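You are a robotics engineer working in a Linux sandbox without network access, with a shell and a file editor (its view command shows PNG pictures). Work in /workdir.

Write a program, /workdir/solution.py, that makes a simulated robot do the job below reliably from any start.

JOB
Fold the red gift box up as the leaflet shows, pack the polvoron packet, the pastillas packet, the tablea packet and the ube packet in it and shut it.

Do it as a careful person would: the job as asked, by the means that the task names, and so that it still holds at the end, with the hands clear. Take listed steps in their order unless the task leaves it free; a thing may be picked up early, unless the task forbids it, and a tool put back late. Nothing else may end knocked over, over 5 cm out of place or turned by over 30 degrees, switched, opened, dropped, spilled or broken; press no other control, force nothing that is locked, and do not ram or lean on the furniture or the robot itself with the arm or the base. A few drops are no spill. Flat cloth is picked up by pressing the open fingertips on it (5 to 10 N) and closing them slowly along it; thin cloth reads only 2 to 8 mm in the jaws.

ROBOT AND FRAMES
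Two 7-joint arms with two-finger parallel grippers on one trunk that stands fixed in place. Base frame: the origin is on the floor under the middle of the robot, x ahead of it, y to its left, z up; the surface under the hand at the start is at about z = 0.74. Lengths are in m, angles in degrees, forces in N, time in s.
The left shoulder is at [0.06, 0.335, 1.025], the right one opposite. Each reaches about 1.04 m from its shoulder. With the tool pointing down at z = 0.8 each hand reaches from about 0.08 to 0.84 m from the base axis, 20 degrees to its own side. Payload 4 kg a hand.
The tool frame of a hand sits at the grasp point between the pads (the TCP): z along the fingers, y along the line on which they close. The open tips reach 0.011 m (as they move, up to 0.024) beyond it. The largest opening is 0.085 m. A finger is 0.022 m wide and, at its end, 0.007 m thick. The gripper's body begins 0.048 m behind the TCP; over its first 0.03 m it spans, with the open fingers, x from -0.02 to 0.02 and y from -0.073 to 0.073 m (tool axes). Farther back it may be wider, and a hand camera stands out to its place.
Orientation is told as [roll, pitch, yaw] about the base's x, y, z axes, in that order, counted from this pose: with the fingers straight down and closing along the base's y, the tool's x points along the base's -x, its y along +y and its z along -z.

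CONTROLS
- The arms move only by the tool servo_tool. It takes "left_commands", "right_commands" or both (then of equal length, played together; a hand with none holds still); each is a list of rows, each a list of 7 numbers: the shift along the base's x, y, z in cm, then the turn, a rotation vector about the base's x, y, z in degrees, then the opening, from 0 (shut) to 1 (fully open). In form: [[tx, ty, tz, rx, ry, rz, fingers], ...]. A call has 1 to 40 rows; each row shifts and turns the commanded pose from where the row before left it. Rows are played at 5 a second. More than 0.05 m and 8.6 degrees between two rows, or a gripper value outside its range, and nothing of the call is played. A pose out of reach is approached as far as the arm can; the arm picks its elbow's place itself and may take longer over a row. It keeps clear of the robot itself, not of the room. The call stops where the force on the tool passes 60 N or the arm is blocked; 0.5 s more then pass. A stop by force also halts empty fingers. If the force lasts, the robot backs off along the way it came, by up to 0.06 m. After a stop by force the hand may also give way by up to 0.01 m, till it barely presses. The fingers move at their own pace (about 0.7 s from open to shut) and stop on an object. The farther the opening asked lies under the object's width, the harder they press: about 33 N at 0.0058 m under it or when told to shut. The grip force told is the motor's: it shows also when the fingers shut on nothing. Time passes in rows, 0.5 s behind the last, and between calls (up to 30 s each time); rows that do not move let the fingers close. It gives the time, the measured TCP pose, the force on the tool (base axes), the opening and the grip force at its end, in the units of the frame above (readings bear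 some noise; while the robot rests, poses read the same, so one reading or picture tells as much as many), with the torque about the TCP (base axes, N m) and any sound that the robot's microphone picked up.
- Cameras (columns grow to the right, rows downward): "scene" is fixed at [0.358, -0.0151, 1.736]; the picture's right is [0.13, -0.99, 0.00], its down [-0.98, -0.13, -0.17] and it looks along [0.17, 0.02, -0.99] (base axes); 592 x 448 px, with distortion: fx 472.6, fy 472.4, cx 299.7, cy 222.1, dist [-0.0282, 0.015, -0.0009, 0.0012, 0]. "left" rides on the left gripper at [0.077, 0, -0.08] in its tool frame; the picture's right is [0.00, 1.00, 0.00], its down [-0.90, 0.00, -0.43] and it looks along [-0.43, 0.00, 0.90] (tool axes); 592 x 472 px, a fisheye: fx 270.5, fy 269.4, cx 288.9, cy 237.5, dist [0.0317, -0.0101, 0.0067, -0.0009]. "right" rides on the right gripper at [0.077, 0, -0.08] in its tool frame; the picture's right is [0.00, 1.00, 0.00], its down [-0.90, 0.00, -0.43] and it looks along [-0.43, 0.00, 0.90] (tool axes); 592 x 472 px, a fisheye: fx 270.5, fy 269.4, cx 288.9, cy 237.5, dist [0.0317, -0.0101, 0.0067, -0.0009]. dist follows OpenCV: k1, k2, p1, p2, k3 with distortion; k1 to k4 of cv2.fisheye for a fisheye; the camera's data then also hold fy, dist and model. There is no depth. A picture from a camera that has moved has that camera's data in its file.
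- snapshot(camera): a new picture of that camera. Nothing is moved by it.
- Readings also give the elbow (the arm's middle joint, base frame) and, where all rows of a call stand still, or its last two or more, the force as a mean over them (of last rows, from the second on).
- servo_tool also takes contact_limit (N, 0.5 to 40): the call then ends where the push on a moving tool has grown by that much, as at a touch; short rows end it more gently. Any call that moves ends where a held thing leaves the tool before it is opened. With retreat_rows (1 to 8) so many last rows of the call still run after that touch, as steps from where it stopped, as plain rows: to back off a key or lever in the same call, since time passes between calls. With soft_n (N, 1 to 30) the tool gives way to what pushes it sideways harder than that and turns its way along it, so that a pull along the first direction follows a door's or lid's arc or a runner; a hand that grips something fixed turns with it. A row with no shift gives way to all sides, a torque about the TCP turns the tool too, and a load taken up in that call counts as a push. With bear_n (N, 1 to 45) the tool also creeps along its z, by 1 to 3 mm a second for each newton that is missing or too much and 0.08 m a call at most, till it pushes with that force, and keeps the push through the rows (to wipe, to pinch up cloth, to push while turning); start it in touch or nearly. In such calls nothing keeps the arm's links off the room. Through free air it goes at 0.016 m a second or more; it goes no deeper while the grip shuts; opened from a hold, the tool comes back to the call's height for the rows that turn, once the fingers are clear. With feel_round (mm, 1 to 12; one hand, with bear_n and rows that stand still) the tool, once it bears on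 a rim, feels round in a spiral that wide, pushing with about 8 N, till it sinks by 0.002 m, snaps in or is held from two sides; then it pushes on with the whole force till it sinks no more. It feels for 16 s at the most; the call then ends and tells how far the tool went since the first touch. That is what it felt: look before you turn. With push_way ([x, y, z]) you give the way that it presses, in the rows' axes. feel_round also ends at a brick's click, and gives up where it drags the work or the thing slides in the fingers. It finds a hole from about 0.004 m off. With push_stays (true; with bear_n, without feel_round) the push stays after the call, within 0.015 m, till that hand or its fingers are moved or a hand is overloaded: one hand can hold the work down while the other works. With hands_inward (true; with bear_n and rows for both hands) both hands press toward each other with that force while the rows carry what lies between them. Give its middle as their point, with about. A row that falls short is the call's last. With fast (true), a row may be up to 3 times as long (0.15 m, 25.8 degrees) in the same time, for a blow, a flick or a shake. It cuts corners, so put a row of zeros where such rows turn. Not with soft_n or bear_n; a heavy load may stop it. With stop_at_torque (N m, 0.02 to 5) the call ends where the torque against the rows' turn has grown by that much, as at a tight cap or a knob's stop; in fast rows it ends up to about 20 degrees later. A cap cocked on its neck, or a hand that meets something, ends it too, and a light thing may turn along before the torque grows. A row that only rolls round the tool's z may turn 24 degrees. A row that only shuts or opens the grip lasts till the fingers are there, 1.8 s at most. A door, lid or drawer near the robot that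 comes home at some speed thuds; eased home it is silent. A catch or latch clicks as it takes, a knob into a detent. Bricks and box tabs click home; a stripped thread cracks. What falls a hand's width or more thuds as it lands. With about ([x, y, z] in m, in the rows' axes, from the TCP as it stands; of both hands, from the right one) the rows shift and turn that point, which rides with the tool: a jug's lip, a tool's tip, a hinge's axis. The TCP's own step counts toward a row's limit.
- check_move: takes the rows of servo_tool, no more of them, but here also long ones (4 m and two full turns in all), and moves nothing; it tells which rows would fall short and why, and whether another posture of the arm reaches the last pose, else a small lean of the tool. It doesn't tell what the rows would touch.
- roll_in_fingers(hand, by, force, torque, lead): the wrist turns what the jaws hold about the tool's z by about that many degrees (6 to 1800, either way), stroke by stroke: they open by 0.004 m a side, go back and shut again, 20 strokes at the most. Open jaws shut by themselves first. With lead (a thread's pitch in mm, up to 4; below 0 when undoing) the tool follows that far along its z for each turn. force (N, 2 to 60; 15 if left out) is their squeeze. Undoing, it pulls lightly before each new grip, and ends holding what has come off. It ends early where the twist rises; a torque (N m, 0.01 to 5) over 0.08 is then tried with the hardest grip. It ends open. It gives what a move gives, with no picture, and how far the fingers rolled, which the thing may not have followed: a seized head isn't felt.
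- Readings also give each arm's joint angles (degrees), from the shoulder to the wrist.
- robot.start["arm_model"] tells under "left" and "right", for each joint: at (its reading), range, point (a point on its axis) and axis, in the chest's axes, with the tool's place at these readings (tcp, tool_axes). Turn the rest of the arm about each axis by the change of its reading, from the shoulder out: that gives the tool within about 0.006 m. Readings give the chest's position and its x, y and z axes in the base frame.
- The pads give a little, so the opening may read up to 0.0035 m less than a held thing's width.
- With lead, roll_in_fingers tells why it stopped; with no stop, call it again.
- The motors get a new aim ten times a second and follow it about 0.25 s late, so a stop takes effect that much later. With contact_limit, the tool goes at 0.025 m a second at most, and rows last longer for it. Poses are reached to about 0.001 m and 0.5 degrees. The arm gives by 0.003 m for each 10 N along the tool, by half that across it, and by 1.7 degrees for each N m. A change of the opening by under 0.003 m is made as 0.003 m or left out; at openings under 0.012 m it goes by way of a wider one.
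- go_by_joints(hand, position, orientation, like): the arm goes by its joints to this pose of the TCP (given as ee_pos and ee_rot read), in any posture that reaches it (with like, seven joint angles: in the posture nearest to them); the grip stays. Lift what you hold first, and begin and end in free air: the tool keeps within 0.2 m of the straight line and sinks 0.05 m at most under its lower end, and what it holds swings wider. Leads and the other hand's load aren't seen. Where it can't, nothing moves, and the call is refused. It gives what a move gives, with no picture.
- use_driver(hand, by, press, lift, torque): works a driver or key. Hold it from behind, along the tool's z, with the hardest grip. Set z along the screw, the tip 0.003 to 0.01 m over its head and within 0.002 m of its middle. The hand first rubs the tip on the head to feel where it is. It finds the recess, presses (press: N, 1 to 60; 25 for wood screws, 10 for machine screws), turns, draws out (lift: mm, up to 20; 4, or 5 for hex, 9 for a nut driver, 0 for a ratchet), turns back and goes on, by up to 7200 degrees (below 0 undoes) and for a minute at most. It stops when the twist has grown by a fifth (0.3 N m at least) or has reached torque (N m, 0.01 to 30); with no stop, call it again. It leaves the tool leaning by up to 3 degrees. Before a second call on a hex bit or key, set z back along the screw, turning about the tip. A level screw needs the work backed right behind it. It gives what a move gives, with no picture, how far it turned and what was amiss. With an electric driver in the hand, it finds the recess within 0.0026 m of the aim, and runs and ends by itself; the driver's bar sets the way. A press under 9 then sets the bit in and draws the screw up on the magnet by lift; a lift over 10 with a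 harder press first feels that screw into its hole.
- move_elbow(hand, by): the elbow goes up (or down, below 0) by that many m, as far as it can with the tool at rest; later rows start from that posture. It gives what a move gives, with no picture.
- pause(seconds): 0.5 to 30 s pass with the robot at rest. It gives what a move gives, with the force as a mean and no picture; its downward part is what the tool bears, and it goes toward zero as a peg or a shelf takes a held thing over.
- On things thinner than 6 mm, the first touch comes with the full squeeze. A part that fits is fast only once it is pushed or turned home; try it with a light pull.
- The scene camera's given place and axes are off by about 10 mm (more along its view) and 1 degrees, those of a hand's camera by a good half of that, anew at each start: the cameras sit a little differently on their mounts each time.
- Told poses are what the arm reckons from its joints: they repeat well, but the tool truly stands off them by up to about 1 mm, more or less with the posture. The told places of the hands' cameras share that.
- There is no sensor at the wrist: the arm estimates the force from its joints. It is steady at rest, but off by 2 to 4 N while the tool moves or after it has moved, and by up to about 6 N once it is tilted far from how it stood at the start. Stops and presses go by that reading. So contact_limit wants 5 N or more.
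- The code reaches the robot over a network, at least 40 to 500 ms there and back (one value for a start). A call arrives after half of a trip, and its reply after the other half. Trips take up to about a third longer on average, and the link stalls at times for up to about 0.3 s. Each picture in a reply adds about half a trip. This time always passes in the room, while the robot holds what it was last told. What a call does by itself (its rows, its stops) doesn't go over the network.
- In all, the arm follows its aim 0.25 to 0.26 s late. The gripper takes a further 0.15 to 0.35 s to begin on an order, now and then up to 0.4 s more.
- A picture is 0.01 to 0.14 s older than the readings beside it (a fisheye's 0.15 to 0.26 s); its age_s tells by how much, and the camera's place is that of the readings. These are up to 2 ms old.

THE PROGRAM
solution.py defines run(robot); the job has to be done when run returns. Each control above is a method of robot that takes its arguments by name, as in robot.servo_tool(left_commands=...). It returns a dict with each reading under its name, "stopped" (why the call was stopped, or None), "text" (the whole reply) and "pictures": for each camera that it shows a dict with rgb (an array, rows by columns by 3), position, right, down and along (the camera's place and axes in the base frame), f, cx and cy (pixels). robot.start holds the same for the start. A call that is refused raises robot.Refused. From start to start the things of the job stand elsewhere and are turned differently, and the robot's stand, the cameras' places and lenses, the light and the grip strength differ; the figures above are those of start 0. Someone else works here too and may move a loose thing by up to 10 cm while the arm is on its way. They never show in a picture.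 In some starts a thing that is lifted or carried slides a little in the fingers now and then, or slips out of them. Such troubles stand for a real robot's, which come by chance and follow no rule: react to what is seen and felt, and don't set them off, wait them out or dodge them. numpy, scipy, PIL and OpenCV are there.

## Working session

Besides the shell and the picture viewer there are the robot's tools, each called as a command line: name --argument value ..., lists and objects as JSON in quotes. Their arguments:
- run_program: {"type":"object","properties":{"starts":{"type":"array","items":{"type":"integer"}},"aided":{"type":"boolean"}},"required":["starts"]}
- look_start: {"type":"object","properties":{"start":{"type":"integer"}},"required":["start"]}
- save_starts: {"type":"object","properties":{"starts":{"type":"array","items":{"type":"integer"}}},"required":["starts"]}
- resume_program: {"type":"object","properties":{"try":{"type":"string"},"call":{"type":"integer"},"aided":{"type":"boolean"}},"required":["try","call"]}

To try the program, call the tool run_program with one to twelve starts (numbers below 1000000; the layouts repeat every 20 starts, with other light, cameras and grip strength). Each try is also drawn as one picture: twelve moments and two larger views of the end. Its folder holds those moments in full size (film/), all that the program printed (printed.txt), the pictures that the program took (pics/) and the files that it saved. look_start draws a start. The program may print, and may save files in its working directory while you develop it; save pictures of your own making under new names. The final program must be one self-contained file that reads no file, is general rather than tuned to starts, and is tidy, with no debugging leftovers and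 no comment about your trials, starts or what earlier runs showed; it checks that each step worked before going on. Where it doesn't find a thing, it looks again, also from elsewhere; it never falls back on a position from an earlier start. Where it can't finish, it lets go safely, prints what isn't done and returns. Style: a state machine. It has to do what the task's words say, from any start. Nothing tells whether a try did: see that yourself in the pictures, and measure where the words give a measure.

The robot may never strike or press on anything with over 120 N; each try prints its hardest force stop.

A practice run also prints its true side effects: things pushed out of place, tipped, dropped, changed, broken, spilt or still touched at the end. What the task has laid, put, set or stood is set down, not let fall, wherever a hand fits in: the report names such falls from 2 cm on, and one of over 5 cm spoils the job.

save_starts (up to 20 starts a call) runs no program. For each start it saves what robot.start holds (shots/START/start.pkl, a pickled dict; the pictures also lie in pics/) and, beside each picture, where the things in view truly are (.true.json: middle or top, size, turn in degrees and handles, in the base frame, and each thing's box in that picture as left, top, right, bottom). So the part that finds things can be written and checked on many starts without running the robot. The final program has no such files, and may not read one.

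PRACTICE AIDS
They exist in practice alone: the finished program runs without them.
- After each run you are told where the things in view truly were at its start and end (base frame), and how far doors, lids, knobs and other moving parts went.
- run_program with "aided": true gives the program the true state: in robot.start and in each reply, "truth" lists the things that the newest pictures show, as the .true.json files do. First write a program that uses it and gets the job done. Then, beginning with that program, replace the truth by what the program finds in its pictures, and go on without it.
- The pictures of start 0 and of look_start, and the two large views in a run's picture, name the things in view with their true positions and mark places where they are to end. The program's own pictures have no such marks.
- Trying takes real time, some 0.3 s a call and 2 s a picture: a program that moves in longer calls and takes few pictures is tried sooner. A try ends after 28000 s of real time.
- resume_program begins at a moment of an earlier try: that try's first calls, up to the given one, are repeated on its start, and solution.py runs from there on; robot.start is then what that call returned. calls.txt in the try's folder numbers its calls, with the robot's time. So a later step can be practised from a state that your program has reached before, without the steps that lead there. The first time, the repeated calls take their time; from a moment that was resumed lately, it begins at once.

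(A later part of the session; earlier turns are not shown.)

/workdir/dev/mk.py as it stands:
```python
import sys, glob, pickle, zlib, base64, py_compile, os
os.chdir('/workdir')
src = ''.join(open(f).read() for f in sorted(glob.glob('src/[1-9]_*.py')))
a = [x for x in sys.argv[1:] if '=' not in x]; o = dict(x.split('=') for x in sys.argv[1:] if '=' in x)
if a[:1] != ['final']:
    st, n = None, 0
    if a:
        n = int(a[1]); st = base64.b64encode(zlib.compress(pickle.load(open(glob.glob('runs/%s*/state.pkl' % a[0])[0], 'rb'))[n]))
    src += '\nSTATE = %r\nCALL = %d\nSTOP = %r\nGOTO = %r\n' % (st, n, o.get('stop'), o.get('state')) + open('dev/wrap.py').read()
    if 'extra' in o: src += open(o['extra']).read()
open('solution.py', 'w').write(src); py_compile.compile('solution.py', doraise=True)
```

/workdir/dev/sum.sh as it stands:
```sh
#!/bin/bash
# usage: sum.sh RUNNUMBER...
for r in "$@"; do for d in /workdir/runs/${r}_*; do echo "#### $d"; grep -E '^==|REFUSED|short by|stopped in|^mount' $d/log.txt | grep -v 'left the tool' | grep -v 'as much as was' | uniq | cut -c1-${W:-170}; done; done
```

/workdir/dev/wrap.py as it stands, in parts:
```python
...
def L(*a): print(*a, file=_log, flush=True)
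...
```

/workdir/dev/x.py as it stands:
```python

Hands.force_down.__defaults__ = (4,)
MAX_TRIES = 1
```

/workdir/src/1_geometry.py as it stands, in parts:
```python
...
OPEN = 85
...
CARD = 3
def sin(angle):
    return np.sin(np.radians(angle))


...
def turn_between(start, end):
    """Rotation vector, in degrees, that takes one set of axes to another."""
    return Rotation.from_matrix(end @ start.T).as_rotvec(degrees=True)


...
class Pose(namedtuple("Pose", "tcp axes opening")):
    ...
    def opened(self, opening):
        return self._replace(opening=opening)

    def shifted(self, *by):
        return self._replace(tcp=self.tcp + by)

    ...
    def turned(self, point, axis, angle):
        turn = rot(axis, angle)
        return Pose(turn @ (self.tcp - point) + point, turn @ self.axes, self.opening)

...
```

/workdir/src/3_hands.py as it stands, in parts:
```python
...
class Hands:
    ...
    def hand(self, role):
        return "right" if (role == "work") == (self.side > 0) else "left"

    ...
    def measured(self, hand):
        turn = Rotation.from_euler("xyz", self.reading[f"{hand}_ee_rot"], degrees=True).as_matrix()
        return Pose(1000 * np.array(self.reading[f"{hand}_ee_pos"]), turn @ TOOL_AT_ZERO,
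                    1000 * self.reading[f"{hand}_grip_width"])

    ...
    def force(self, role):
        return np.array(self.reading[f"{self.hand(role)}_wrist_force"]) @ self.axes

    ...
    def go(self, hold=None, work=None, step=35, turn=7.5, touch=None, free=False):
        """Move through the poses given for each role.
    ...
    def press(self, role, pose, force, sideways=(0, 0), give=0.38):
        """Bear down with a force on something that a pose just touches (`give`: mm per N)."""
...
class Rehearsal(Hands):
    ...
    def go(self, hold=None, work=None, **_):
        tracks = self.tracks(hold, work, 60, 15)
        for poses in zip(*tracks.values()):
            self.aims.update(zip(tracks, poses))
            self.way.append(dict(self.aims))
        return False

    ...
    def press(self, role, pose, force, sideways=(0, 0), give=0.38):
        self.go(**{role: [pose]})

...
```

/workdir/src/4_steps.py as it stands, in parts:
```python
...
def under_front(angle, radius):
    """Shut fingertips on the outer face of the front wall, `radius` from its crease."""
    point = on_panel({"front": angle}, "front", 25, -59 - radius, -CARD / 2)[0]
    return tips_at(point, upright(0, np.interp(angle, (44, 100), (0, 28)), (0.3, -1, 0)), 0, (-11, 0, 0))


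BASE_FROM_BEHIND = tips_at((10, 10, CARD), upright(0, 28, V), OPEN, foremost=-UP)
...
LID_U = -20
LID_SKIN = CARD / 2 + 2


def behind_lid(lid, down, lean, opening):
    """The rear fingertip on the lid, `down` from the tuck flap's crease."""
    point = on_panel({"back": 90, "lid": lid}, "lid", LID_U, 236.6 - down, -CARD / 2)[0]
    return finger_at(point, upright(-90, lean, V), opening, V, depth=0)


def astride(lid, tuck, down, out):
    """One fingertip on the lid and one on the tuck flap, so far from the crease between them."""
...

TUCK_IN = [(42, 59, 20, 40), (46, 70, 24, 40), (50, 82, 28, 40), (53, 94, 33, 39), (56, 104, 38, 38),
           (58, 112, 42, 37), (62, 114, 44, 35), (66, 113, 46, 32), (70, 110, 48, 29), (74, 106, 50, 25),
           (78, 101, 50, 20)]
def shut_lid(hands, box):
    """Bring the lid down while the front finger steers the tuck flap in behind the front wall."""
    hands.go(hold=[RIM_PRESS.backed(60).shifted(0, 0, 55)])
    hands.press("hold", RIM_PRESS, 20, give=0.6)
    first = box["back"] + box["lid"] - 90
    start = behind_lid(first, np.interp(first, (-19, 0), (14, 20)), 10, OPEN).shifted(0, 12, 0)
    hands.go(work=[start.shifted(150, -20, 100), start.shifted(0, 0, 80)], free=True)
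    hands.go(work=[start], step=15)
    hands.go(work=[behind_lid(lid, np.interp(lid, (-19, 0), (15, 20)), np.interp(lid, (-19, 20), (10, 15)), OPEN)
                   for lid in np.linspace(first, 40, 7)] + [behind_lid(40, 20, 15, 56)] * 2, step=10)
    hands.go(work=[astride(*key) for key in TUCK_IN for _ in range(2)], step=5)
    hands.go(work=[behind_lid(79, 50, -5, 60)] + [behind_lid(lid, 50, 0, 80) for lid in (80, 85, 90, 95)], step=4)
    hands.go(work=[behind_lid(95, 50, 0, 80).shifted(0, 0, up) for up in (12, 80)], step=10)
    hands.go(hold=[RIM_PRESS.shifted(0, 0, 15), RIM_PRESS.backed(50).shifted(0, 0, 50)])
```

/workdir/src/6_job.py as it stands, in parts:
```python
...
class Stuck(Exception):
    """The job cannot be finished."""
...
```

```bash
cd /workdir && W=130 dev/sum.sh 049 | grep -vE ' (front|back|ears|survey) \('; for d in runs/049*; do grep -E 'force_down|click|take_ears' $d/log.txt | cut -c1-130; done
```

```text
#### /workdir/runs/049_start0
== 125 sides (486 -2 -0.1) err(-0.7 -0.5 -0.1) F 63/62 B 66/65 Lid -19/-17 T -4/-0 LFE 93/84 LBE 84/81 RFE 86/84 RBE 80/79
== 167 sides (483 -3 0.0) err(-0.8 -0.1 0.0) Lid -14/-17 LFE 93/84 LBE 85/81
== 195 sides (485 -4 -0.3) err(0.7 -0.8 -0.3) Lid -16/-17
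== 195 pack (485 -4 -0.3) err(0.7 -0.8 -0.3) Lid -16/-17
== 212 pack (487 -4 -0.6) err(0.5 -1.0 0.4) Lid -16/-17
== 229 pack (488 -4 -0.6) err(0.8 -0.5 0.4) Lid -16/-17
== 243 pack (488 -4 -0.4) err(1.1 -1.3 0.6) Lid -16/-17
== 249 pack (488 -4 -0.4) err(1.1 -1.3 0.6) Lid -16/-17
== 263 pack (488 -4 -0.4) err(1.1 -1.2 0.6) Lid -16/-17
== 263 flaps (488 -4 -0.4) err(1.1 -1.2 0.6) Lid -16/-17
== 280 flaps (489 -5 -0.2) err(0.5 -1.0 -0.2) Lid -14/-17 T 59/60 RWg 89/91
== 292 flaps (488 -7 -0.3) err(0.9 -0.8 -0.3) Lid -15/-15 T 59/60 LWg 93/92 RWg 79/90
== 292 shut (488 -7 -0.3) err(0.9 -0.8 -0.3) Lid -15/-15 T 59/60 LWg 93/92 RWg 79/90
== 314 shut (485 -7 -0.6) err(-0.9 -1.7 0.4) Lid 47/46 T 51/51 LWg 96/92 RWg 54/90
== 336 shut (486 -7 -0.4) err(0.1 -1.5 0.6) Lid 91/92 T 89/88 LWg 96/92 RWg 54/90
== 336 end (486 -7 -0.4) err(0.1 -1.5 0.6) Lid 91/92 T 89/88 LWg 96/92 RWg 54/90
mount [ 2.17  3.22  1.59 -0.43 -0.24  0.36 -2.24 -8.55 -0.47  0.69  0.28 -0.17] z 740.4
#### /workdir/runs/049_start2
20 check right hand would fall short: row 20, 21, 22, 23 (row 20: joint 4 at its end (1 is at the shoulder); short by 0
42 check right hand would fall short: row 20, 21, 22, 23 (row 20: joint 4 at its end (1 is at the shoulder); short by 0
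64 check right hand would fall short: row 20, 21, 22, 23 (row 20: joint 4 at its end (1 is at the shoulder); short by 0
86 check right hand would fall short: row 20, 21, 22, 23 (row 20: joint 4 at its end (1 is at the shoulder); short by 0
102 fold_front:668  L(23 -120 63) F(2 1 2) w0 j99,29,45,76 box(1 0 -0) F 12 stops so far: 1, the hardest at 60 N // stopped in row
== SETBACK stopped in row 13 (right hand): the force on the tool passed its limit at 60 N (the readings are from after the stop); 
== 109 end (382 -88 15.1) err(0.3 -0.5 0.1) F 14/12
mount [-4.31  1.93 -5.06  0.91  0.45 -0.18  2.94 -1.9  -3.26 -0.26 -0.26  0.32] z 740.0
#### /workdir/runs/049_start3
== 125 sides (494 -2 -0.5) err(-1.0 -1.0 -0.5) F 66/65 B 62/62 Lid -18/-18 LFE 85/84 LBE 85/83 RFE 87/85 RBE 82/80
== 165 sides (492 -2 -0.4) err(-0.1 -0.2 -0.4) Lid -15/-18 LFE 85/84 LBE 86/83
== 191 sides (494 -3 -0.6) err(1.0 -1.5 -0.6) Lid -16/-18
== 191 pack (494 -3 -0.6) err(1.0 -1.5 -0.6) Lid -16/-18
== 208 pack (496 -3 -0.9) err(0.4 -1.3 0.1) Lid -16/-18
== 225 pack (497 -4 -0.6) err(1.1 -1.7 0.4) Lid -16/-18
== 239 pack (497 -3 -0.7) err(1.3 -1.4 0.3) Lid -16/-18
== 253 pack (497 -3 -0.7) err(1.4 -1.5 0.3) Lid -16/-18
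== 253 flaps (497 -3 -0.7) err(1.4 -1.5 0.3) Lid -16/-18
== 270 flaps (498 -6 -0.5) err(0.9 -1.6 0.5) Lid -14/-17 T 59/60 RWg 96/92
== 282 flaps (497 -5 -0.5) err(1.4 -0.4 -0.5) Lid -16/-16 T 59/60 LWg 100/92 RWg 95/92
== 282 shut (497 -5 -0.5) err(1.4 -0.4 -0.5) Lid -16/-16 T 59/60 LWg 100/92 RWg 95/92
== 305 shut (508 -3 1.4) err(-0.0 -0.5 -0.6) Lid 46/47 T 35/35 LWg 113/92 RWg 95/92
== SETBACK the front wall is not in the fingers
== 315 shut (568 -55 -6.3) err(-1.1 -1.4 -0.3) Lid 53/52 T 39/39 LWg 113/92 RWg 95/92
== SETBACK the front wall is not in the fingers
== 325 shut (589 -118 -3.2) err(0.1 -1.4 -0.2) Lid 52/52 T 38/38 LWg 113/92 RWg 49/91
== SETBACK the front wall is not in the fingers
== 335 shut (589 -191 4.6) err(0.4 -1.4 -0.4) Lid 51/52 T 37/38 LWg 113/92 RWg 49/91
== 337 end (589 -191 4.6) err(0.4 -1.4 -0.4) Lid 51/52 T 37/38 LWg 113/92 RWg 49/91
mount [ 1.85  1.91 -9.77  0.12  0.09 -0.08  0.14  6.76  3.7   0.15  0.    0.37] z 740.5
132 take_ears:792  L(95 2 112) F(-0 2 1) w40 j127,-74,-54,41 box(0 1 0)  
133 take_ears:793  L(93 1 51) F(-1 1 -0) w40 j128,-65,-59,32 box(0 1 0)  
134 take_ears:794  L(90 1 51) F(1 1 -0) w3 j127,-65,-59,32 box(0 1 0) LBE 90 LFE 90 
135 take_ears:796  L(89 1 45) F(3 1 20) w3 j110,-106,-43,82 box(0 1 0) B 79 LBE 92 LFE 92 
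136 force_down:589  L(87 1 43) F(1 -0 25) w3 j110,-106,-43,82 box(0 -0 0) B 81 
137 force_down:589  L(88 0 32) F(6 -3 33) w3 j110,-105,-42,81 box(-1 -1 -1) B 92 F 92 
138 force_down:589  L(87 0 32) F(5 -4 36) w3 j110,-104,-42,81 box(-1 -1 -1)  
139 force_down:589  L(88 0 32) F(6 -5 41) w3 j111,-104,-42,80 box(-1 -1 -1)  
140 force_down:589  L(88 0 29) F(6 -6 41) w3 j111,-104,-42,80 box(-1 -1 -1)  
141 force_down:594  L(90 -1 31) F(3 -1 1) w3 j110,-105,-42,81 box(0 -1 0) LBE 90 LFE 90 
153 fold_side:843  R(88 0 33) F(-2 0 2) w16 j96,48,51,111 box(1 -2 0) RI 99 heard: click, click // stopped in row 3 (right hand): 
190 fold_side:850  L(88 -0 90) F(3 -4 15) w0 j94,43,58,115 box(0 1 -0) LI 94 LR 86 heard: click, click
132 take_ears:792  L(94 1 112) F(1 -2 1) w40 j126,-75,-50,43 box(1 -0 -1)  
133 take_ears:793  L(94 2 52) F(-0 -1 -0) w40 j127,-63,-56,31 box(1 -0 -1) B 64 
134 take_ears:794  L(92 1 52) F(-0 -2 0) w3 j127,-63,-56,31 box(1 -0 -1) LBE 89 LFE 89 
135 take_ears:796  L(89 1 46) F(1 -1 18) w3 j109,-108,-41,85 box(1 -0 -1) B 78 LBE 91 LFE 91 
136 force_down:589  L(88 0 44) F(2 -4 24) w3 j109,-108,-41,84 box(1 -0 -1) B 80 
137 force_down:589  L(88 -0 32) F(3 -5 28) w3 j110,-106,-40,83 box(-0 -1 -2) B 92 F 92 
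138 force_down:589  L(88 -0 32) F(4 -5 35) w3 j110,-106,-40,82 box(-1 -1 -2)  
139 force_down:589  L(88 -0 32) F(4 -6 38) w3 j110,-106,-40,82 box(-1 -1 -2)  
140 force_down:589  L(88 -0 31) F(3 -8 40) w3 j110,-105,-40,82 box(-1 -1 -2)  
141 force_down:594  L(90 -2 32) F(-1 -1 3) w3 j110,-107,-40,84 box(-0 -1 -1)  
158 fold_side:850  R(88 -0 89) F(3 -2 15) w0 j93,43,58,116 box(0 -1 0) RI 95 RR 84 RW 90 heard: click, click
186 fold_side:850  L(87 -0 89) F(2 -4 15) w0 j92,44,58,116 box(-1 1 -1) LI 93 LR 86 LW 90 heard: click, click
```

```bash
cd /workdir; sed -n '/^== 19 front/,/^== 63 front/p' runs/049_start2/log.txt | cut -c1-150; echo; sed -n '/^== 41 front/,/^== 63 front/p' runs/045_start2/log.txt | cut -c1-150
```

```text
== 19 front (382 -87 15.7) err(0.1 -0.1 -0.3) 
20 check right hand would fall short: row 20, 21, 22, 23 (row 20: joint 4 at its end (1 is at the shoulder); short by 0
21 check every row is in reach
22 reach_for_front:656  L(25 -142 104) F(2 4 1) w0 j98,36,54,66 R(-11 16 97) F(-1 -0 -1) w85 j80,34,87,132 box(0 -0 0)  
fit wrong 0.028
25 press:575  R(11 14 59) F(-0 -0 -2) w85 j80,36,83,131 box(0 -0 0)  
26 press:576  R(10 15 23) F(1 0 -2) w85 j81,38,80,131 box(0 -0 0)  
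27 press:578  R(10 15 17) F(-3 -5 15) w86 j81,38,79,131 box(0 -0 0)  
28 press:581  R(10 15 17) F(-2 -1 25) w86 j82,39,79,130 box(0 -0 0)  
29 press:581  R(10 15 17) F(-0 1 28) w86 j82,39,78,130 box(0 -0 0)  
30 fold_front:662  L(25 -141 34) F(1 1 1) w0 j101,42,45,62 box(0 -0 0)  
31 fold_front:663  L(25 -139 24) F(2 2 2) w0 j101,42,44,61 box(0 -0 0)  
32 fold_front:664  L(25 -133 24) F(4 -14 2) w0 j101,42,44,63 box(0 -0 0)  
33 fold_front:665  L(25 -118 46) F(2 2 1) w0 j100,41,46,65 box(0 -0 -1)  
34 fold_front:666  L(25 -142 24) F(3 1 4) w0 j101,43,44,60 box(0 -0 -1)  
35 fold_front:667  L(25 -133 24) F(1 -9 1) w0 j101,42,44,63 box(0 -0 -1)  
36 fold_front:668  L(28 -47 54) F(1 1 2) w0 j111,70,42,32 box(1 0 -1)  
37 fold_front:670  L(26 -118 137) F(2 1 1) w0 j97,34,57,69 box(1 0 -1)  
38 fold_front:672  R(-20 16 128) F(-0 1 -2) w85 j80,33,90,133 box(0 -0 -1)  
39 go_to:1076  L(-207 1 178) F(-1 2 3) w85 j124,-4,27,80 R(207 1 179) F(-2 2 -2) w85 j118,-4,49,103 box(-0 -0 15)  
fit wrong 0.012
== 41 front (382 -87 15.6) err(0.1 -0.4 0.6) 
42 check right hand would fall short: row 20, 21, 22, 23 (row 20: joint 4 at its end (1 is at the shoulder); short by 0
43 check every row is in reach
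44 reach_for_front:656  L(25 -141 105) F(0 2 3) w0 j98,33,53,69 R(-10 15 97) F(-0 -0 -2) w85 j80,34,87,132 box(0 -0 -1)  
fit wrong 0.026
47 press:575  R(9 16 58) F(-1 -0 -3) w85 j80,36,83,131 box(0 -0 -1)  
48 press:576  R(10 15 24) F(-1 0 -1) w85 j81,38,80,131 box(0 -0 -1)  
49 press:578  R(10 15 17) F(-3 -2 14) w86 j81,38,79,131 box(0 -0 -1)  
50 press:581  R(10 15 17) F(-2 -1 25) w86 j81,38,79,131 box(0 -0 -1)  
51 press:581  R(10 15 17) F(-1 3 30) w86 j82,38,78,131 box(0 -0 -1)  
52 fold_front:662  L(25 -142 34) F(1 2 1) w0 j101,39,44,64 box(0 -0 -1)  
53 fold_front:663  L(25 -138 24) F(2 3 1) w0 j101,40,42,63 box(0 -0 -1)  
54 fold_front:664  L(25 -133 25) F(2 -11 3) w0 j101,39,43,66 box(0 -0 -1)  
55 fold_front:665  L(25 -118 46) F(1 2 2) w0 j100,38,46,68 box(0 -0 -1)  
56 fold_front:666  L(25 -142 24) F(2 2 4) w0 j101,40,43,63 box(0 -0 -1)  
57 fold_front:667  L(25 -133 25) F(5 -9 5) w0 j101,39,43,66 box(0 -0 -1)  
58 fold_front:668  L(28 -47 54) F(2 2 1) w0 j111,67,39,34 box(0 -0 -1)  
59 fold_front:670  L(26 -117 138) F(-0 1 0) w0 j97,32,56,71 box(0 -0 -1)  
60 fold_front:672  R(-21 15 129) F(-1 1 -2) w85 j80,32,89,133 box(0 -0 -1)  
61 go_to:1076  L(-207 1 178) F(-2 4 1) w85 j124,-10,27,86 R(207 0 180) F(-2 2 -2) w85 j118,-5,49,104 box(-0 -0 15)  
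fit wrong 0.012
== 63 front (382 -87 15.6) err(-0.0 -0.5 0.6) 

== 41 front (382 -87 15.7) err(1.0 -0.3 -0.3) 
42 check right hand would fall short: row 20, 21, 22, 23 (row 20: joint 4 at its end (1 is at the shoulder); short by 0
43 check every row is in reach
44 reach_for_front:638  L(25 -141 104) F(3 2 1) w0 j98,33,52,68 R(-11 14 98) F(-1 -1 -2) w85 j80,34,87,132 box(1 -1 0)  
fit wrong 0.025
47 press:571  R(10 15 59) F(-0 1 -2) w85 j80,36,83,131 box(1 -1 0)  
48 press:572  R(10 15 24) F(-1 -1 -2) w85 j80,38,80,131 box(1 -1 0)  
49 press:574  R(10 15 17) F(-3 -3 14) w86 j81,38,79,131 box(1 -1 0)  
50 press:577  R(11 15 17) F(-2 -2 26) w86 j81,38,79,131 box(1 -1 0)  
51 press:577  R(11 15 17) F(-2 2 28) w86 j82,38,78,131 box(1 -1 0)  
52 fold_front:644  L(25 -142 34) F(-1 2 2) w0 j101,38,44,65 box(1 -1 0)  
53 fold_front:645  L(25 -139 24) F(1 2 3) w0 j101,39,42,64 box(1 -1 0)  
54 fold_front:646  L(25 -133 24) F(3 -13 4) w0 j101,39,42,66 box(1 -1 0)  
55 fold_front:647  L(25 -129 46) F(2 -12 0) w0 j100,37,45,68 box(0 0 -1) F 20 
56 fold_front:648  L(25 -142 24) F(1 1 3) w0 j101,39,42,63 box(0 0 -1) F 4 
57 fold_front:649  L(24 -133 24) F(2 -8 2) w0 j101,39,42,66 box(0 0 -1)  
58 fold_front:650  L(27 -48 54) F(1 -0 6) w0 j111,67,39,34 box(0 0 -1) F 132 
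59 fold_front:652  L(25 -118 137) F(1 2 1) w0 j97,32,56,71 box(0 0 -1) F 66 
60 fold_front:654  R(-20 16 129) F(-1 -1 -2) w85 j80,33,90,133 box(0 0 -1)  
61 go_to:1058  L(-207 1 178) F(-0 4 1) w85 j124,-10,27,85 R(207 1 179) F(-2 1 -2) w85 j117,-4,49,104 box(-0 -0 15)  
fit wrong 0.013
== 63 front (382 -87 15.6) err(0.1 -0.4 0.6) F 67/66
```

```bash
cd /workdir && sed -n '/^== 292 shut/,/^== 336 shut/p' runs/049_start0/log.txt | grep -v check | cut -c1-150; echo; sed -n '/^== 282 shut/,/^== 315 shut/p' runs/049_start3/log.txt | grep -v check| cut -c1-150
```

```text
== 292 shut (488 -7 -0.3) err(0.9 -0.8 -0.3) Lid -15/-15 T 59/60 LWg 93/92 RWg 79/90
295 shut_lid:920  L(-168 1 135) F(0 -1 0) w60 j100,-7,46,116 box(-1 -1 0)  
296 press:575  L(-107 -1 119) F(-1 -1 -1) w60 j102,-8,38,119 box(-1 -1 0)  
297 press:576  L(-107 0 83) F(-1 1 -0) w60 j99,-7,39,121 box(-1 -1 0)  
298 press:578  L(-107 1 77) F(1 4 14) w60 j98,-6,40,122 box(-1 -1 0)  
299 press:581  L(-106 1 77) F(-3 -0 17) w60 j98,-6,40,122 box(-1 -1 0) LI 92 LR 88 
300 press:581  L(-107 1 77) F(0 3 21) w60 j98,-6,41,122 box(-1 -1 0)  
301 shut_lid:924  R(-20 57 258) F(-0 -0 2) w85 j36,25,103,44 box(-1 -1 0) LI 91 LR 90 T 56 
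302 shut_lid:925  R(-20 58 178) F(-1 -0 2) w85 j48,26,90,42 box(-1 -1 0)  
303 shut_lid:926  R(-18 -17 167) F(-1 6 3) w72 j65,23,82,35 box(-1 -2 0) B 91 Lid 26 T 64 pol(-37 30 14 y-90 t0) 
304 shut_lid:928  R(-20 -34 110) F(6 -9 26) w81 j100,46,44,5 box(-2 -2 -1) Lid 60 T 83 
305 shut_lid:929  R(-19 -44 75) F(-1 -0 7) w82 j90,34,53,21 box(-2 -2 -1) Lid 85 T 52 
306 shut_lid:930  R(-19 -45 153) F(-1 -1 1) w80 j85,30,64,24 box(-2 -2 -1) Lid 46 
307 shut_lid:931  L(-158 1 129) F(-2 -1 0) w60 j100,-8,45,117 box(-2 -2 -1)  
308 go_to:1076  L(-207 1 178) F(-0 1 -1) w85 j104,-4,45,90 R(209 1 177) F(-0 0 1) w84 j104,16,48,73 box(-2 -2 -1)  
309 go_to:1076  L(-200 0 59) F(1 0 0) w85 j100,-2,42,113 R(201 -0 59) F(-1 -0 2) w84 j99,18,46,96 box(-2 -2 -1)  
312 go_to:1076  L(-207 -0 178) F(-1 -0 -1) w85 j104,-3,45,90 R(207 -0 178) F(0 -1 -0) w84 j104,16,48,74 box(-2 -2 -1)  
fit wrong 0.022
== 314 shut (485 -7 -0.6) err(-0.9 -1.7 0.4) Lid 47/46 T 51/51 LWg 96/92 RWg 54/90
317 shut_lid:920  L(-167 1 135) F(0 -1 -2) w60 j100,-9,47,117 box(-2 1 -0)  
318 press:575  L(-108 1 118) F(-0 0 -2) w60 j102,-9,38,119 box(-2 1 -0)  
319 press:576  L(-106 -1 83) F(1 -0 0) w60 j100,-7,39,121 box(-2 1 -0)  
320 press:578  L(-106 -1 77) F(1 1 11) w60 j98,-6,40,122 box(-2 1 -0)  
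321 press:581  L(-106 -1 77) F(1 -1 20) w60 j98,-6,40,122 box(-2 1 -0)  
322 press:581  L(-106 -1 77) F(1 -1 20) w60 j98,-6,40,122 box(-2 1 -0)  
323 shut_lid:924  R(-20 -37 228) F(1 -0 -0) w84 j67,26,86,30 box(-2 1 -0) tab(-27 -14 15 y0 t0) 
324 shut_lid:925  R(-20 -37 148) F(0 -1 2) w84 j74,29,76,28 box(-2 1 -0)  
325 shut_lid:926  R(-20 -22 165) F(-1 -1 1) w56 j65,26,85,32 box(-2 1 -0)  
326 shut_lid:928  R(-20 -33 96) F(-1 -1 4) w52 j97,49,50,5 box(-2 1 -0) B 89 Lid 76 T 99 
327 shut_lid:929  R(-20 -45 76) F(0 -1 6) w81 j90,39,56,16 box(-2 1 -0) B 91 Lid 92 T 88 
328 shut_lid:930  R(-20 -45 152) F(-1 -1 0) w80 j84,34,66,20 box(-2 1 -0)  
329 shut_lid:931  L(-156 -0 129) F(1 0 -0) w60 j100,-9,45,119 box(-2 1 -0)  
330 go_to:1076  L(-206 0 177) F(-2 0 1) w85 j105,-4,45,91 R(207 0 177) F(-0 1 2) w83 j104,23,49,67 box(-2 1 -1)  
331 go_to:1076  L(-200 -0 60) F(-0 -0 1) w85 j101,-2,42,114 R(200 -0 59) F(-0 -1 1) w83 j100,26,47,90 box(-2 1 -1)  
334 go_to:1076  L(-208 -0 179) F(-0 0 -1) w85 j105,-3,44,90 R(208 -0 179) F(-0 0 0) w83 j104,23,49,67 box(-2 1 -1)  
fit wrong 0.013
== 336 shut (486 -7 -0.4) err(0.1 -1.5 0.6) Lid 91/92 T 89/88 LWg 96/92 RWg 54/90

== 282 shut (497 -5 -0.5) err(1.4 -0.4 -0.5) Lid -16/-16 T 59/60 LWg 100/92 RWg 95/92
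285 shut_lid:920  L(-167 0 135) F(0 4 2) w60 j98,-5,48,114 box(-0 -1 1)  
286 press:575  L(-107 -0 117) F(-0 2 3) w60 j100,-5,39,115 box(-0 -1 1)  
287 press:576  L(-107 0 84) F(0 4 2) w60 j97,-3,41,117 box(-0 -1 1)  
288 press:578  L(-107 0 77) F(-1 5 15) w60 j96,-3,42,118 box(-0 -1 1)  
289 press:581  L(-107 0 77) F(-0 4 22) w60 j95,-3,42,118 box(-0 -1 1)  
290 press:581  L(-107 0 77) F(-0 4 22) w60 j95,-3,42,118 box(-1 -1 1)  
291 shut_lid:924  R(-20 59 257) F(0 -2 -0) w85 j32,26,105,46 box(-1 -1 1) T 56 
292 shut_lid:925  R(-20 60 178) F(-2 0 -2) w85 j45,27,92,43 box(-1 -1 1)  
293 shut_lid:926  R(-20 -18 167) F(-3 5 1) w72 j63,23,83,36 box(-0 -1 -0) B 91 Lid 27 T 62 pas(34 34 13 y-91 t0) 
294 shut_lid:928  R(-22 -33 106) F(6 -6 16) w86 j98,46,45,7 box(-1 -1 -0) Lid 62 T 80 
295 shut_lid:929  R(-23 -52 93) F(11 -22 32) w86 j93,38,51,16 box(-2 4 1) Lid 79 T 32 pas(31 40 13 y-90 t0) pol(-37 35 14 y-90 t0) tab(-28 -13 15 y0 t
296 shut_lid:930  R(-20 -46 140) F(1 0 -1) w81 j84,32,63,23 box(-3 11 3) LI 91 LR 88 Lid 50 T 35 pas(29 48 13 y-89 t0) pol(-39 41 14 y-88 t0) tab(-29 
297 shut_lid:930  R(-20 -46 153) F(2 -0 1) w81 j83,31,65,24 box(-3 11 3) Lid 47 
298 shut_lid:931  L(-158 4 141) F(-1 4 3) w60 j98,-5,46,113 box(-3 11 3)  
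299 go_to:1076  L(-208 4 189) F(-0 2 2) w85 j101,1,47,86 R(208 -0 179) F(1 0 1) w85 j102,17,48,73 box(-3 11 2)  
300 go_to:1076  L(-201 -1 59) F(-2 4 1) w85 j99,3,43,109 R(200 -1 59) F(1 0 -2) w85 j98,19,46,96 box(-3 11 2)  
303 go_to:1076  L(-207 0 179) F(-0 2 0) w85 j102,0,46,86 R(207 0 179) F(0 -1 -1) w85 j102,16,49,73 box(-3 11 2)  
fit wrong 0.024
== 305 shut (508 -3 1.4) err(-0.0 -0.5 -0.6) Lid 46/47 T 35/35 LWg 113/92 RWg 95/92
308 take_front:686  L(-32 -59 107) F(-1 0 0) w50 j93,22,52,32 box(38 8 8) Lid 77 T 29 pas(66 47 13 y-82 t0) pol(-2 35 14 y-81 t0) tab(12 -11 15 y9 t0)
309 take_front:687  L(-30 -60 66) F(-1 -2 26) w58 j95,24,46,31 box(38 8 8) tilt7 Lid 86 T 53 pas(67 43 25 y-82 t7) pol(-1 31 25 y-81 t8) tab(13 -14 20
310 take_front:688  L(-29 -55 63) F(-3 3 17) w46 j95,25,45,30 box(40 15 7) T 58 pas(69 50 13 y-83 t0) pol(0 38 14 y-81 t0) tab(14 -7 15 y8 t0) ube(67 
== SETBACK the front wall is not in the fingers
311 let_go:1122  R(255 -17 282) F(1 0 -1) w85 j92,10,66,74 box(40 15 7)  
312 let_go:1122  L(-33 -60 172) F(0 1 1) w71 j89,19,61,35 box(53 60 -7) Lid 52 T 39 pas(91 87 13 y-97 t0) pol(20 91 14 y-95 t0) tab(22 43 15 y-5 t0) u
313 go_to:1076  L(-206 0 178) F(1 4 -0) w85 j100,-4,48,90 R(207 1 178) F(1 -1 -1) w85 j100,16,50,74 box(51 61 -6)  
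fit wrong 0.019
== 315 shut (568 -55 -6.3) err(-1.1 -1.4 -0.3) Lid 53/52 T 39/39 LWg 113/92 RWg 95/92
```

```bash
cd /workdir && python3 - <<'E'
s=open('src/4_steps.py').read()
old=s[s.index('    first = box["back"] + box["lid"] - 90'):s.index('    hands.go(work=[behind_lid(79, 50, -5, 60)]')]
new='''    first = min(box["back"] + box["lid"] - 90, 46)
    start, *pushes = [behind_lid(lid, np.interp(lid, (-19, 0), (15, 20)), np.interp(lid, (-19, 46), (10, 25)), OPEN)
                      for lid in np.linspace(first, 46, 8)]
    start = start.shifted(0, 12, 0)
    hands.go(work=[start.shifted(150, -20, 100), start.shifted(0, 0, 80)], free=True)
    hands.go(work=[start], step=15)
    hands.go(work=pushes, step=10)
    hands.go(work=[pushes[-1].opened(opening) for opening in (70, 58, 58)])
    for key in TUCK_IN:
        hands.go(work=[astride(*key)] * 2, step=5)
'''
s=s.replace(old,new).replace("TUCK_IN = [(42, 59, 20, 40), (46, 70, 24, 40),","TUCK_IN = [(46, 59, 20, 40), (47, 70, 24, 40),")
s=s.replace("LID_SKIN = CARD / 2 + 2\n","")
open('src/4_steps.py','w').write(s)
open('dev/x.py','w').write('''
MAX_TRIES = 1
def fold_front(hands):
    hands.press("hold", BASE_FROM_BEHIND, 32, sideways=(0, 4))
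    if isinstance(hands, Rehearsal):
        hands.go(work=[under_front(a, 50) for a in range(0, 137, 8)]); return
    for z0 in (-0.5, -2.5):
        hands.go(work=[under_front(0, 71).shifted(0, 0, 10)], free=True)
        hands.go(work=[under_front(0, 69).shifted(0, 0, z0)], step=5)
        hands.go(work=[under_front(0, 53).shifted(0, 0, z0)], step=3)
        for a in (0.5, 1.5, 2.5, 4, 6, 9, 12):
            hands.go(work=[under_front(a, 53)], step=3)
            L('   rot', np.round(turn_between(hands.aims[hands.hand("work")].axes, hands.measured(hands.hand("work")).axes) @ hands.axes, 1), [t['now'] for t in SPY.T.values() if t['name'].endswith('front wall') or t['name'].endswith('front ear')])
        hands.go(work=[under_front(12, 72)], step=8)
    raise Stuck('x')
''')
E
python3 dev/mk.py 049_start2 19 extra=dev/x.py
```

```text
(no output)
```

resume_program --try "049_start2" --call 19 --aided true

```text
start 2: the program ran to its end; ended at 73 s after 34 calls; force stops 0; side effects: none; picture: runs/050_start2/film.png
truly, at the start (base frame, m): red gift box middle [0.382, -0.087, 0.741], turned -74.0 degrees; polvoron packet middle [0.343, 0.259, 0.751], turned -89.0 degrees; red gift box inside top [0.386, -0.086, 0.743], turned -74.0 degrees; pastillas packet middle [0.509, 0.231, 0.75], turned -82.0 degrees; tablea packet middle [0.372, -0.383, 0.752], turned -97.0 degrees; ube packet middle [0.46, -0.382, 0.749], turned -99.0 degrees; red gift box right inner wall middle [0.434, -0.274, 0.741], turned to 0.0 degrees (shut 90.0, open 0.0); red gift box right wall top middle [0.425, -0.241, 0.741], turned to 0.0 degrees (shut 90.0, open 0.0); red gift box left back ear middle [0.436, 0.049, 0.741], turned to 0.0 degrees (shut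 90.0, open 0.0); red gift box right outer wall middle [0.415, -0.207, 0.741], turned to -0.0 degrees (shut 90.0, open 0.0); red gift box left lid wing middle [0.527, 0.063, 0.741], turned to 0.0 degrees (shut 90.0, open 0.0); red gift box right back ear middle [0.499, -0.175, 0.741], turned to 0.0 degrees (shut 90.0, open 0.0); red gift box left wall top middle [0.339, 0.067, 0.741], turned to 0.0 degrees (shut 90.0, open 0.0); red gift box left inner wall middle [0.33, 0.1, 0.741], turned to 0.0 degrees (shut 90.0, open 0.0); red gift box left outer wall middle [0.348, 0.034, 0.741], turned to -0.0 degrees (shut 90.0, open 0.0); red gift box right front ear middle [0.327, -0.223, 0.741], turned to -0.0 degrees (shut 90.0, open 0.0)
truly, at the end (base frame, m): red gift box middle [0.382, -0.087, 0.742], turned -75.0 degrees; polvoron packet middle [0.343, 0.259, 0.751], turned -89.0 degrees; red gift box inside top [0.386, -0.085, 0.743], turned -75.0 degrees; pastillas packet middle [0.509, 0.231, 0.75], turned -82.0 degrees; tablea packet middle [0.372, -0.383, 0.752], turned -97.0 degrees; ube packet middle [0.46, -0.382, 0.749], turned -99.0 degrees; red gift box back wall middle [0.47, -0.063, 0.741], turned to -0.0 degrees (shut 90.0, open 0.0); red gift box left back ear middle [0.438, 0.049, 0.742], turned to 0.0 degrees (shut 90.0, open 0.0); red gift box front wall middle [0.295, -0.11, 0.742], turned to 0.0 degrees (shut 90.0, open 0.0); red gift box left outer wall middle [0.349, 0.034, 0.742], turned to 0.0 degrees (shut 90.0, open 0.0); red gift box right back ear middle [0.499, -0.175, 0.742], turned to 0.0 degrees (shut 90.0, open 0.0); red gift box lid middle [0.556, -0.039, 0.741], turned to 0.0 degrees (shut 90.0, open 0.0); red gift box right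 outer wall middle [0.416, -0.207, 0.742], turned to 0.0 degrees (shut 90.0, open 0.0); red gift box left front ear middle [0.266, 0.002, 0.742], turned to 0.0 degrees (shut 90.0, open 0.0); red gift box left wall top middle [0.34, 0.068, 0.742], turned to -0.0 degrees (shut 90.0, open 0.0); red gift box left lid wing middle [0.528, 0.063, 0.741], turned to 0.0 degrees (shut 90.0, open 0.0)
truly, parts that move: red gift box right inner wall turns from 90 (shut) to 0 (open) degrees: 0 at the start, 0 to 0 on the way, 0 at the end; red gift box right wall top turns from 90 (shut) to 0 (open) degrees: 0 at the start, 0 to 0 on the way, 0 at the end; red gift box left back ear turns from 90 (shut) to 0 (open) degrees: 0 at the start, 0 to 0 on the way, 0 at the end; red gift box right outer wall turns from 90 (shut) to 0 (open) degrees: -0 at the start, -0 to -0 on the way, 0 at the end; red gift box left lid wing turns from 90 (shut) to 0 (open) degrees: 0 at the start, 0 to 0 on the way, 0 at the end; red gift box right back ear turns from 90 (shut) to 0 (open) degrees: 0 at the start, 0 to 0 on the way, 0 at the end; red gift box left wall top turns from 90 (shut) to 0 (open) degrees: 0 at the start, 0 to 0 on the way, -0 at the end; red gift box left inner wall turns from 90 (shut) to 0 (open) degrees: 0 at the start, 0 to 0 on the way, 0 at the end
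Not finished: x; stopped at the step 'front'.
```

```bash
cd /workdir && cut -c1-130 runs/050_start2/log.txt | sed -n '10,60p'; for s in 0 3; do grep fold_front runs/049_start$s/log.txt | cut -c1-120 | head -7; done
```

```text
29 press:581  R(9 16 17) F(-2 2 28) w86 j82,39,79,131 box(0 -0 0)  
30 fold_front:1416  L(25 -141 34) F(-0 4 1) w0 j101,42,45,62 box(0 -0 0)  
31 fold_front:1417  L(25 -138 24) F(1 2 1) w0 j100,42,45,62 box(0 -0 0)  
32 fold_front:1418  L(24 -133 24) F(3 -11 5) w0 j100,42,45,63 box(0 -0 0)  
33 fold_front:1420  L(24 -133 25) F(3 -11 3) w0 j100,42,45,64 box(0 -0 0)  
   rot [ 0.8  0.2 -0.6] [0.0, 0.0, 0.0]
34 fold_front:1420  L(24 -133 25) F(2 -12 2) w0 j100,42,45,64 box(0 -0 0)  
   rot [ 0.8  0.2 -0.6] [0.0, 0.5, 0.0]
35 fold_front:1420  L(24 -133 26) F(1 -11 3) w0 j100,42,45,64 box(0 -0 0)  
   rot [ 0.8  0.2 -0.6] [0.0, 1.4, 0.0]
36 fold_front:1420  L(24 -133 28) F(1 -12 2) w0 j100,42,45,64 box(0 -0 0) F 3 
   rot [ 0.8  0.2 -0.6] [0.0, 3.1, 0.0]
37 fold_front:1420  L(24 -133 30) F(4 -11 1) w0 j100,42,45,64 box(0 -0 0)  
   rot [ 0.8  0.3 -0.5] [0.0, 4.5, 0.0]
38 fold_front:1420  L(24 -132 32) F(3 -12 1) w0 j100,41,46,64 box(0 -0 0) F 7 
   rot [ 0.8  0.3 -0.5] [0.0, 7.1, 0.0]
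39 fold_front:1420  L(25 -132 35) F(3 -11 1) w0 j100,41,46,64 box(0 -0 0) F 10 
   rot [ 0.8  0.3 -0.5] [0.0, 9.6, 0.0]
40 fold_front:1422  L(24 -140 40) F(1 3 1) w0 j100,41,46,62 box(0 -0 0) F 0 
41 fold_front:1416  L(24 -140 34) F(2 1 3) w0 j100,42,46,62 box(0 -0 0)  
42 fold_front:1417  L(25 -139 24) F(3 1 4) w0 j101,43,44,61 box(0 -0 0)  
43 fold_front:1418  L(24 -133 24) F(2 -11 7) w0 j100,42,44,63 box(0 -0 0)  
44 fold_front:1420  L(24 -132 25) F(0 -10 2) w0 j100,42,44,64 box(1 0 -1)  
   rot [ 1.1  0.  -0.3] [0.0, 0.3, 0.0]
45 fold_front:1420  L(24 -133 24) F(0 -10 1) w0 j100,42,44,64 box(1 0 -1)  
   rot [ 1.   0.  -0.3] [0.0, 0.6, 0.0]
46 fold_front:1420  L(24 -132 26) F(1 -10 1) w0 j100,42,44,64 box(1 0 -1) F 2 
   rot [ 1.   0.  -0.3] [0.0, 1.8, 0.0]
47 fold_front:1420  L(24 -132 27) F(1 -11 1) w0 j100,42,45,64 box(1 0 -1)  
   rot [ 1.1  0.  -0.3] [0.0, 2.8, 0.0]
48 fold_front:1420  L(24 -132 28) F(1 -12 1) w0 j100,42,45,64 box(1 0 -1) F 4 
   rot [ 1.1  0.  -0.3] [0.0, 4.1, 0.0]
49 fold_front:1420  L(24 -131 32) F(0 -12 0) w0 j100,41,45,64 box(1 0 -1) F 8 
   rot [ 1.1  0.  -0.3] [0.0, 7.5, 0.0]
50 fold_front:1420  L(24 -131 35) F(1 -11 2) w0 j100,41,46,64 box(1 0 -1) F 10 
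   rot [ 1.1  0.  -0.3] [0.0, 9.6, 0.0]
51 fold_front:1422  L(24 -141 39) F(3 2 3) w0 j100,41,46,62 box(1 0 -1) F 0 
52 let_go:1124  L(24 -141 160) F(2 2 0) w25 j94,31,62,70 box(1 0 -1)  
53 let_go:1124  R(7 42 116) F(0 1 -2) w85 j72,34,92,134 box(0 -0 -1)  
== 53 end (382 -87 15.7) err(0.1 -0.1 0.7) 
mount [-4.31  1.93 -5.06  0.91  0.45 -0.18  2.94 -1.9  -3.26 -0.26 -0.26  0.32] z 740.0
29 fold_front:662  R(25 -140 35) F(-1 1 2) w0 j120,60,44,113 box(-0 1 -0)  
30 fold_front:663  R(25 -140 24) F(-1 -0 1) w0 j120,62,42,112 box(-0 1 -0)  
31 fold_front:664  R(26 -132 24) F(-2 -14 6) w0 j118,60,45,114 box(-0 1 -0)  
32 fold_front:665  R(26 -127 43) F(-1 -12 -1) w0 j116,56,48,118 box(0 2 1) F 18 
33 fold_front:666  R(25 -142 24) F(-0 -1 2) w0 j121,62,42,112 box(0 2 1) F 2 
34 fold_front:667  R(26 -131 24) F(-1 -8 3) w0 j118,60,44,114 box(0 2 1)  
35 fold_front:668  R(28 -48 55) F(-1 -4 4) w0 j130,120,28,64 box(1 5 2) F 127 
29 fold_front:662  R(26 -141 34) F(0 -1 -2) w0 j111,38,37,51 box(-0 1 0)  
30 fold_front:663  R(25 -139 24) F(-0 0 -1) w0 j111,39,35,51 box(-0 1 0)  
31 fold_front:664  R(25 -131 25) F(1 -15 -1) w0 j112,39,35,53 box(-0 1 0)  
32 fold_front:665  R(24 -119 46) F(0 -1 -1) w0 j111,37,38,55 box(-1 1 0)  
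33 fold_front:666  R(25 -142 24) F(1 -1 0) w0 j111,39,35,50 box(-1 1 0)  
34 fold_front:667  R(24 -131 25) F(2 -10 1) w0 j112,39,35,53 box(-1 1 0) F 2 
35 fold_front:668  R(27 -47 55) F(-0 -1 4) w0 j120,66,40,21 box(-1 2 0) F 130 
```

```bash
cd /workdir && cat > dev/x.py <<'E'
MAX_TRIES = 1
def fold_front(hands):
    hands.press("hold", BASE_FROM_BEHIND, 38, sideways=(0, 4))
    if isinstance(hands, Rehearsal):
        hands.go(work=[under_front(a, 50) for a in range(0, 137, 8)]); return
    def ang(): return [t['now'] for t in SPY.T.values() if t['name'].endswith('front wall')][0]
    for r, da, lean, top in ((53, 3, 0, 12), (53, 1, 0, 12), (47, 3, 0, 12), (47, 1, 0, 12), (53, 3, -5, 12), (53, 3, 4, 12), (47, 1, 0, 30)):
        def P(a, r): 
            p = under_front(a, r)
            return p.turned(p.tcp + (0, 11, -24.4), U, lean).shifted(0, 0, max(0, 22 * sin(lean)))
        hands.go(work=[P(0, 71).shifted(0, 0, 10)], free=True)
        hands.go(work=[P(0, 69).shifted(0, 0, -1.5)], step=5)
        hands.go(work=[P(0, r).shifted(0, 0, -1.5)], step=3)
        hands.go(work=[P(a, r).shifted(0, 0, (53 - r) * sin(a)) for a in np.arange(da, top + .1, da)], step=4)
        L('   >>>', r, da, lean, 'angle', ang(), 'edge z %.1f' % (62.3 * sin(ang())), 'tip z %.1f' % (hands.measured(hands.hand('work')).tcp[2] - 740 - 24.4), hands.force('work'))
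        hands.go(work=[under_front(top, 72)], step=8)
    raise Stuck('x')
E
python3 dev/mk.py 049_start2 19 extra=dev/x.py
```

```text
(no output)
```

resume_program --try "049_start2" --call 19 --aided true

```text
start 2: the program ran to its end; ended at 108 s after 47 calls; force stops 0; side effects: none; picture: runs/051_start2/film.png
truly, at the start (base frame, m): red gift box middle [0.382, -0.087, 0.741], turned -74.0 degrees; polvoron packet middle [0.343, 0.259, 0.751], turned -89.0 degrees; red gift box inside top [0.386, -0.086, 0.743], turned -74.0 degrees; pastillas packet middle [0.509, 0.231, 0.75], turned -82.0 degrees; tablea packet middle [0.372, -0.383, 0.752], turned -97.0 degrees; ube packet middle [0.46, -0.382, 0.749], turned -99.0 degrees; red gift box right inner wall middle [0.434, -0.274, 0.741], turned to 0.0 degrees (shut 90.0, open 0.0); red gift box right wall top middle [0.425, -0.241, 0.741], turned to 0.0 degrees (shut 90.0, open 0.0); red gift box left back ear middle [0.436, 0.049, 0.741], turned to 0.0 degrees (shut 90.0, open 0.0); red gift box right outer wall middle [0.415, -0.207, 0.741], turned to -0.0 degrees (shut 90.0, open 0.0); red gift box left lid wing middle [0.527, 0.063, 0.741], turned to 0.0 degrees (shut 90.0, open 0.0); red gift box right back ear middle [0.499, -0.175, 0.741], turned to 0.0 degrees (shut 90.0, open 0.0); red gift box left wall top middle [0.339, 0.067, 0.741], turned to 0.0 degrees (shut 90.0, open 0.0); red gift box left inner wall middle [0.33, 0.1, 0.741], turned to 0.0 degrees (shut 90.0, open 0.0); red gift box left outer wall middle [0.348, 0.034, 0.741], turned to -0.0 degrees (shut 90.0, open 0.0); red gift box right front ear middle [0.327, -0.223, 0.741], turned to -0.0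 degrees (shut 90.0, open 0.0)
truly, at the end (base frame, m): red gift box middle [0.384, -0.086, 0.741], turned -75.0 degrees; polvoron packet middle [0.343, 0.259, 0.751], turned -89.0 degrees; red gift box inside top [0.388, -0.085, 0.743], turned -75.0 degrees; pastillas packet middle [0.509, 0.231, 0.75], turned -82.0 degrees; tablea packet middle [0.372, -0.383, 0.752], turned -97.0 degrees; ube packet middle [0.46, -0.382, 0.749], turned -99.0 degrees; red gift box back wall middle [0.472, -0.062, 0.742], turned to 0.0 degrees (shut 90.0, open 0.0); red gift box left back ear middle [0.44, 0.049, 0.742], turned to 0.3 degrees (shut 90.0, open 0.0); red gift box left outer wall middle [0.352, 0.035, 0.742], turned to 0.3 degrees (shut 90.0, open 0.0); red gift box front wall middle [0.297, -0.109, 0.745], turned to 6.6 degrees (shut 90.0, open 0.0); red gift box right back ear middle [0.501, -0.175, 0.742], turned to 0.1 degrees (shut 90.0, open 0.0); red gift box right outer wall middle [0.417, -0.207, 0.742], turned to 0.6 degrees (shut 90.0, open 0.0); red gift box lid middle [0.557, -0.039, 0.742], turned to -0.0 degrees (shut 90.0, open 0.0); red gift box left wall top middle [0.343, 0.068, 0.742], turned to -0.1 degrees (shut 90.0, open 0.0); red gift box left front ear middle [0.268, 0.003, 0.745], turned to 0.3 degrees (shut 90.0, open 0.0); red gift box right wall top middle [0.426, -0.24, 0.742], turned to -0.1 degrees (shut 90.0, open 0.0)
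truly, parts that move: red gift box right inner wall turns from 90 (shut) to 0 (open) degrees: 0 at the start, 0 to 0 on the way, 0 at the end; red gift box right wall top turns from 90 (shut) to 0 (open) degrees: 0 at the start, -0.1 to 0 on the way, -0.1 at the end; red gift box left back ear turns from 90 (shut) to 0 (open) degrees: 0 at the start, 0 to 0.3 on the way, 0.3 at the end; red gift box right outer wall turns from 90 (shut) to 0 (open) degrees: -0 at the start, -0 to 0.7 on the way, 0.6 at the end; red gift box left lid wing turns from 90 (shut) to 0 (open) degrees: 0 at the start, 0 to 0 on the way, 0 at the end; red gift box right back ear turns from 90 (shut) to 0 (open) degrees: 0 at the start, 0 to 0.1 on the way, 0.1 at the end; red gift box left wall top turns from 90 (shut) to 0 (open) degrees: 0 at the start, -0.1 to 0 on the way, -0.1 at the end; red gift box left inner wall turns from 90 (shut) to 0 (open) degrees: 0 at the start, 0 to 0 on the way, 0 at the end
Not finished: x; stopped at the step 'front'.
```

```bash
cd /workdir && grep -B1 '>>>' runs/051_start2/log.txt | cut -c1-130
```

```text
33 fold_front:1422  L(25 -132 35) F(1 -12 0) w0 j100,41,45,64 box(0 -0 0) F 10 
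   >>> 53 3 0 angle 10.0 edge z 10.8 tip z 10.4 [  1.02827381 -12.17508328   0.1       ]
--
38 fold_front:1422  L(25 -132 33) F(0 -11 0) w0 j100,41,45,64 box(0 -0 0) F 9 
   >>> 53 1 0 angle 8.6 edge z 9.3 tip z 8.8 [  0.49623167 -11.38963363   0.5       ]
--
43 fold_front:1422  L(26 -129 33) F(3 -16 2) w0 j100,41,46,65 box(1 2 -1) F 8 
   >>> 47 3 0 angle 8.3 edge z 9.0 tip z 8.5 [  3.3185777  -15.89456014   1.9       ]
--
48 fold_front:1422  L(25 -129 34) F(1 -16 2) w0 j100,41,46,65 box(1 2 -1) F 9 
   >>> 47 1 0 angle 9.4 edge z 10.2 tip z 9.8 [  1.20382572 -15.76105338   2.1       ]
--
53 fold_front:1422  L(25 -128 34) F(-0 -9 0) w0 j99,38,46,70 box(1 2 -1) F 9 
   >>> 53 3 -5 angle 8.6 edge z 9.3 tip z 9.7 [-0.11007514 -8.85933877  0.1       ]
--
58 fold_front:1422  L(24 -131 35) F(3 -10 0) w0 j101,43,45,60 box(1 2 -1) F 10 
   >>> 53 3 4 angle 9.6 edge z 10.4 tip z 10.1 [ 2.56374154 -9.87457489  0.5       ]
--
63 fold_front:1422  L(25 -124 51) F(2 -15 4) w0 j99,39,48,67 box(1 2 -1) F 26 
   >>> 47 1 0 angle 25.8 edge z 27.1 tip z 26.8 [  1.95044229 -14.72059017   4.1       ]
```

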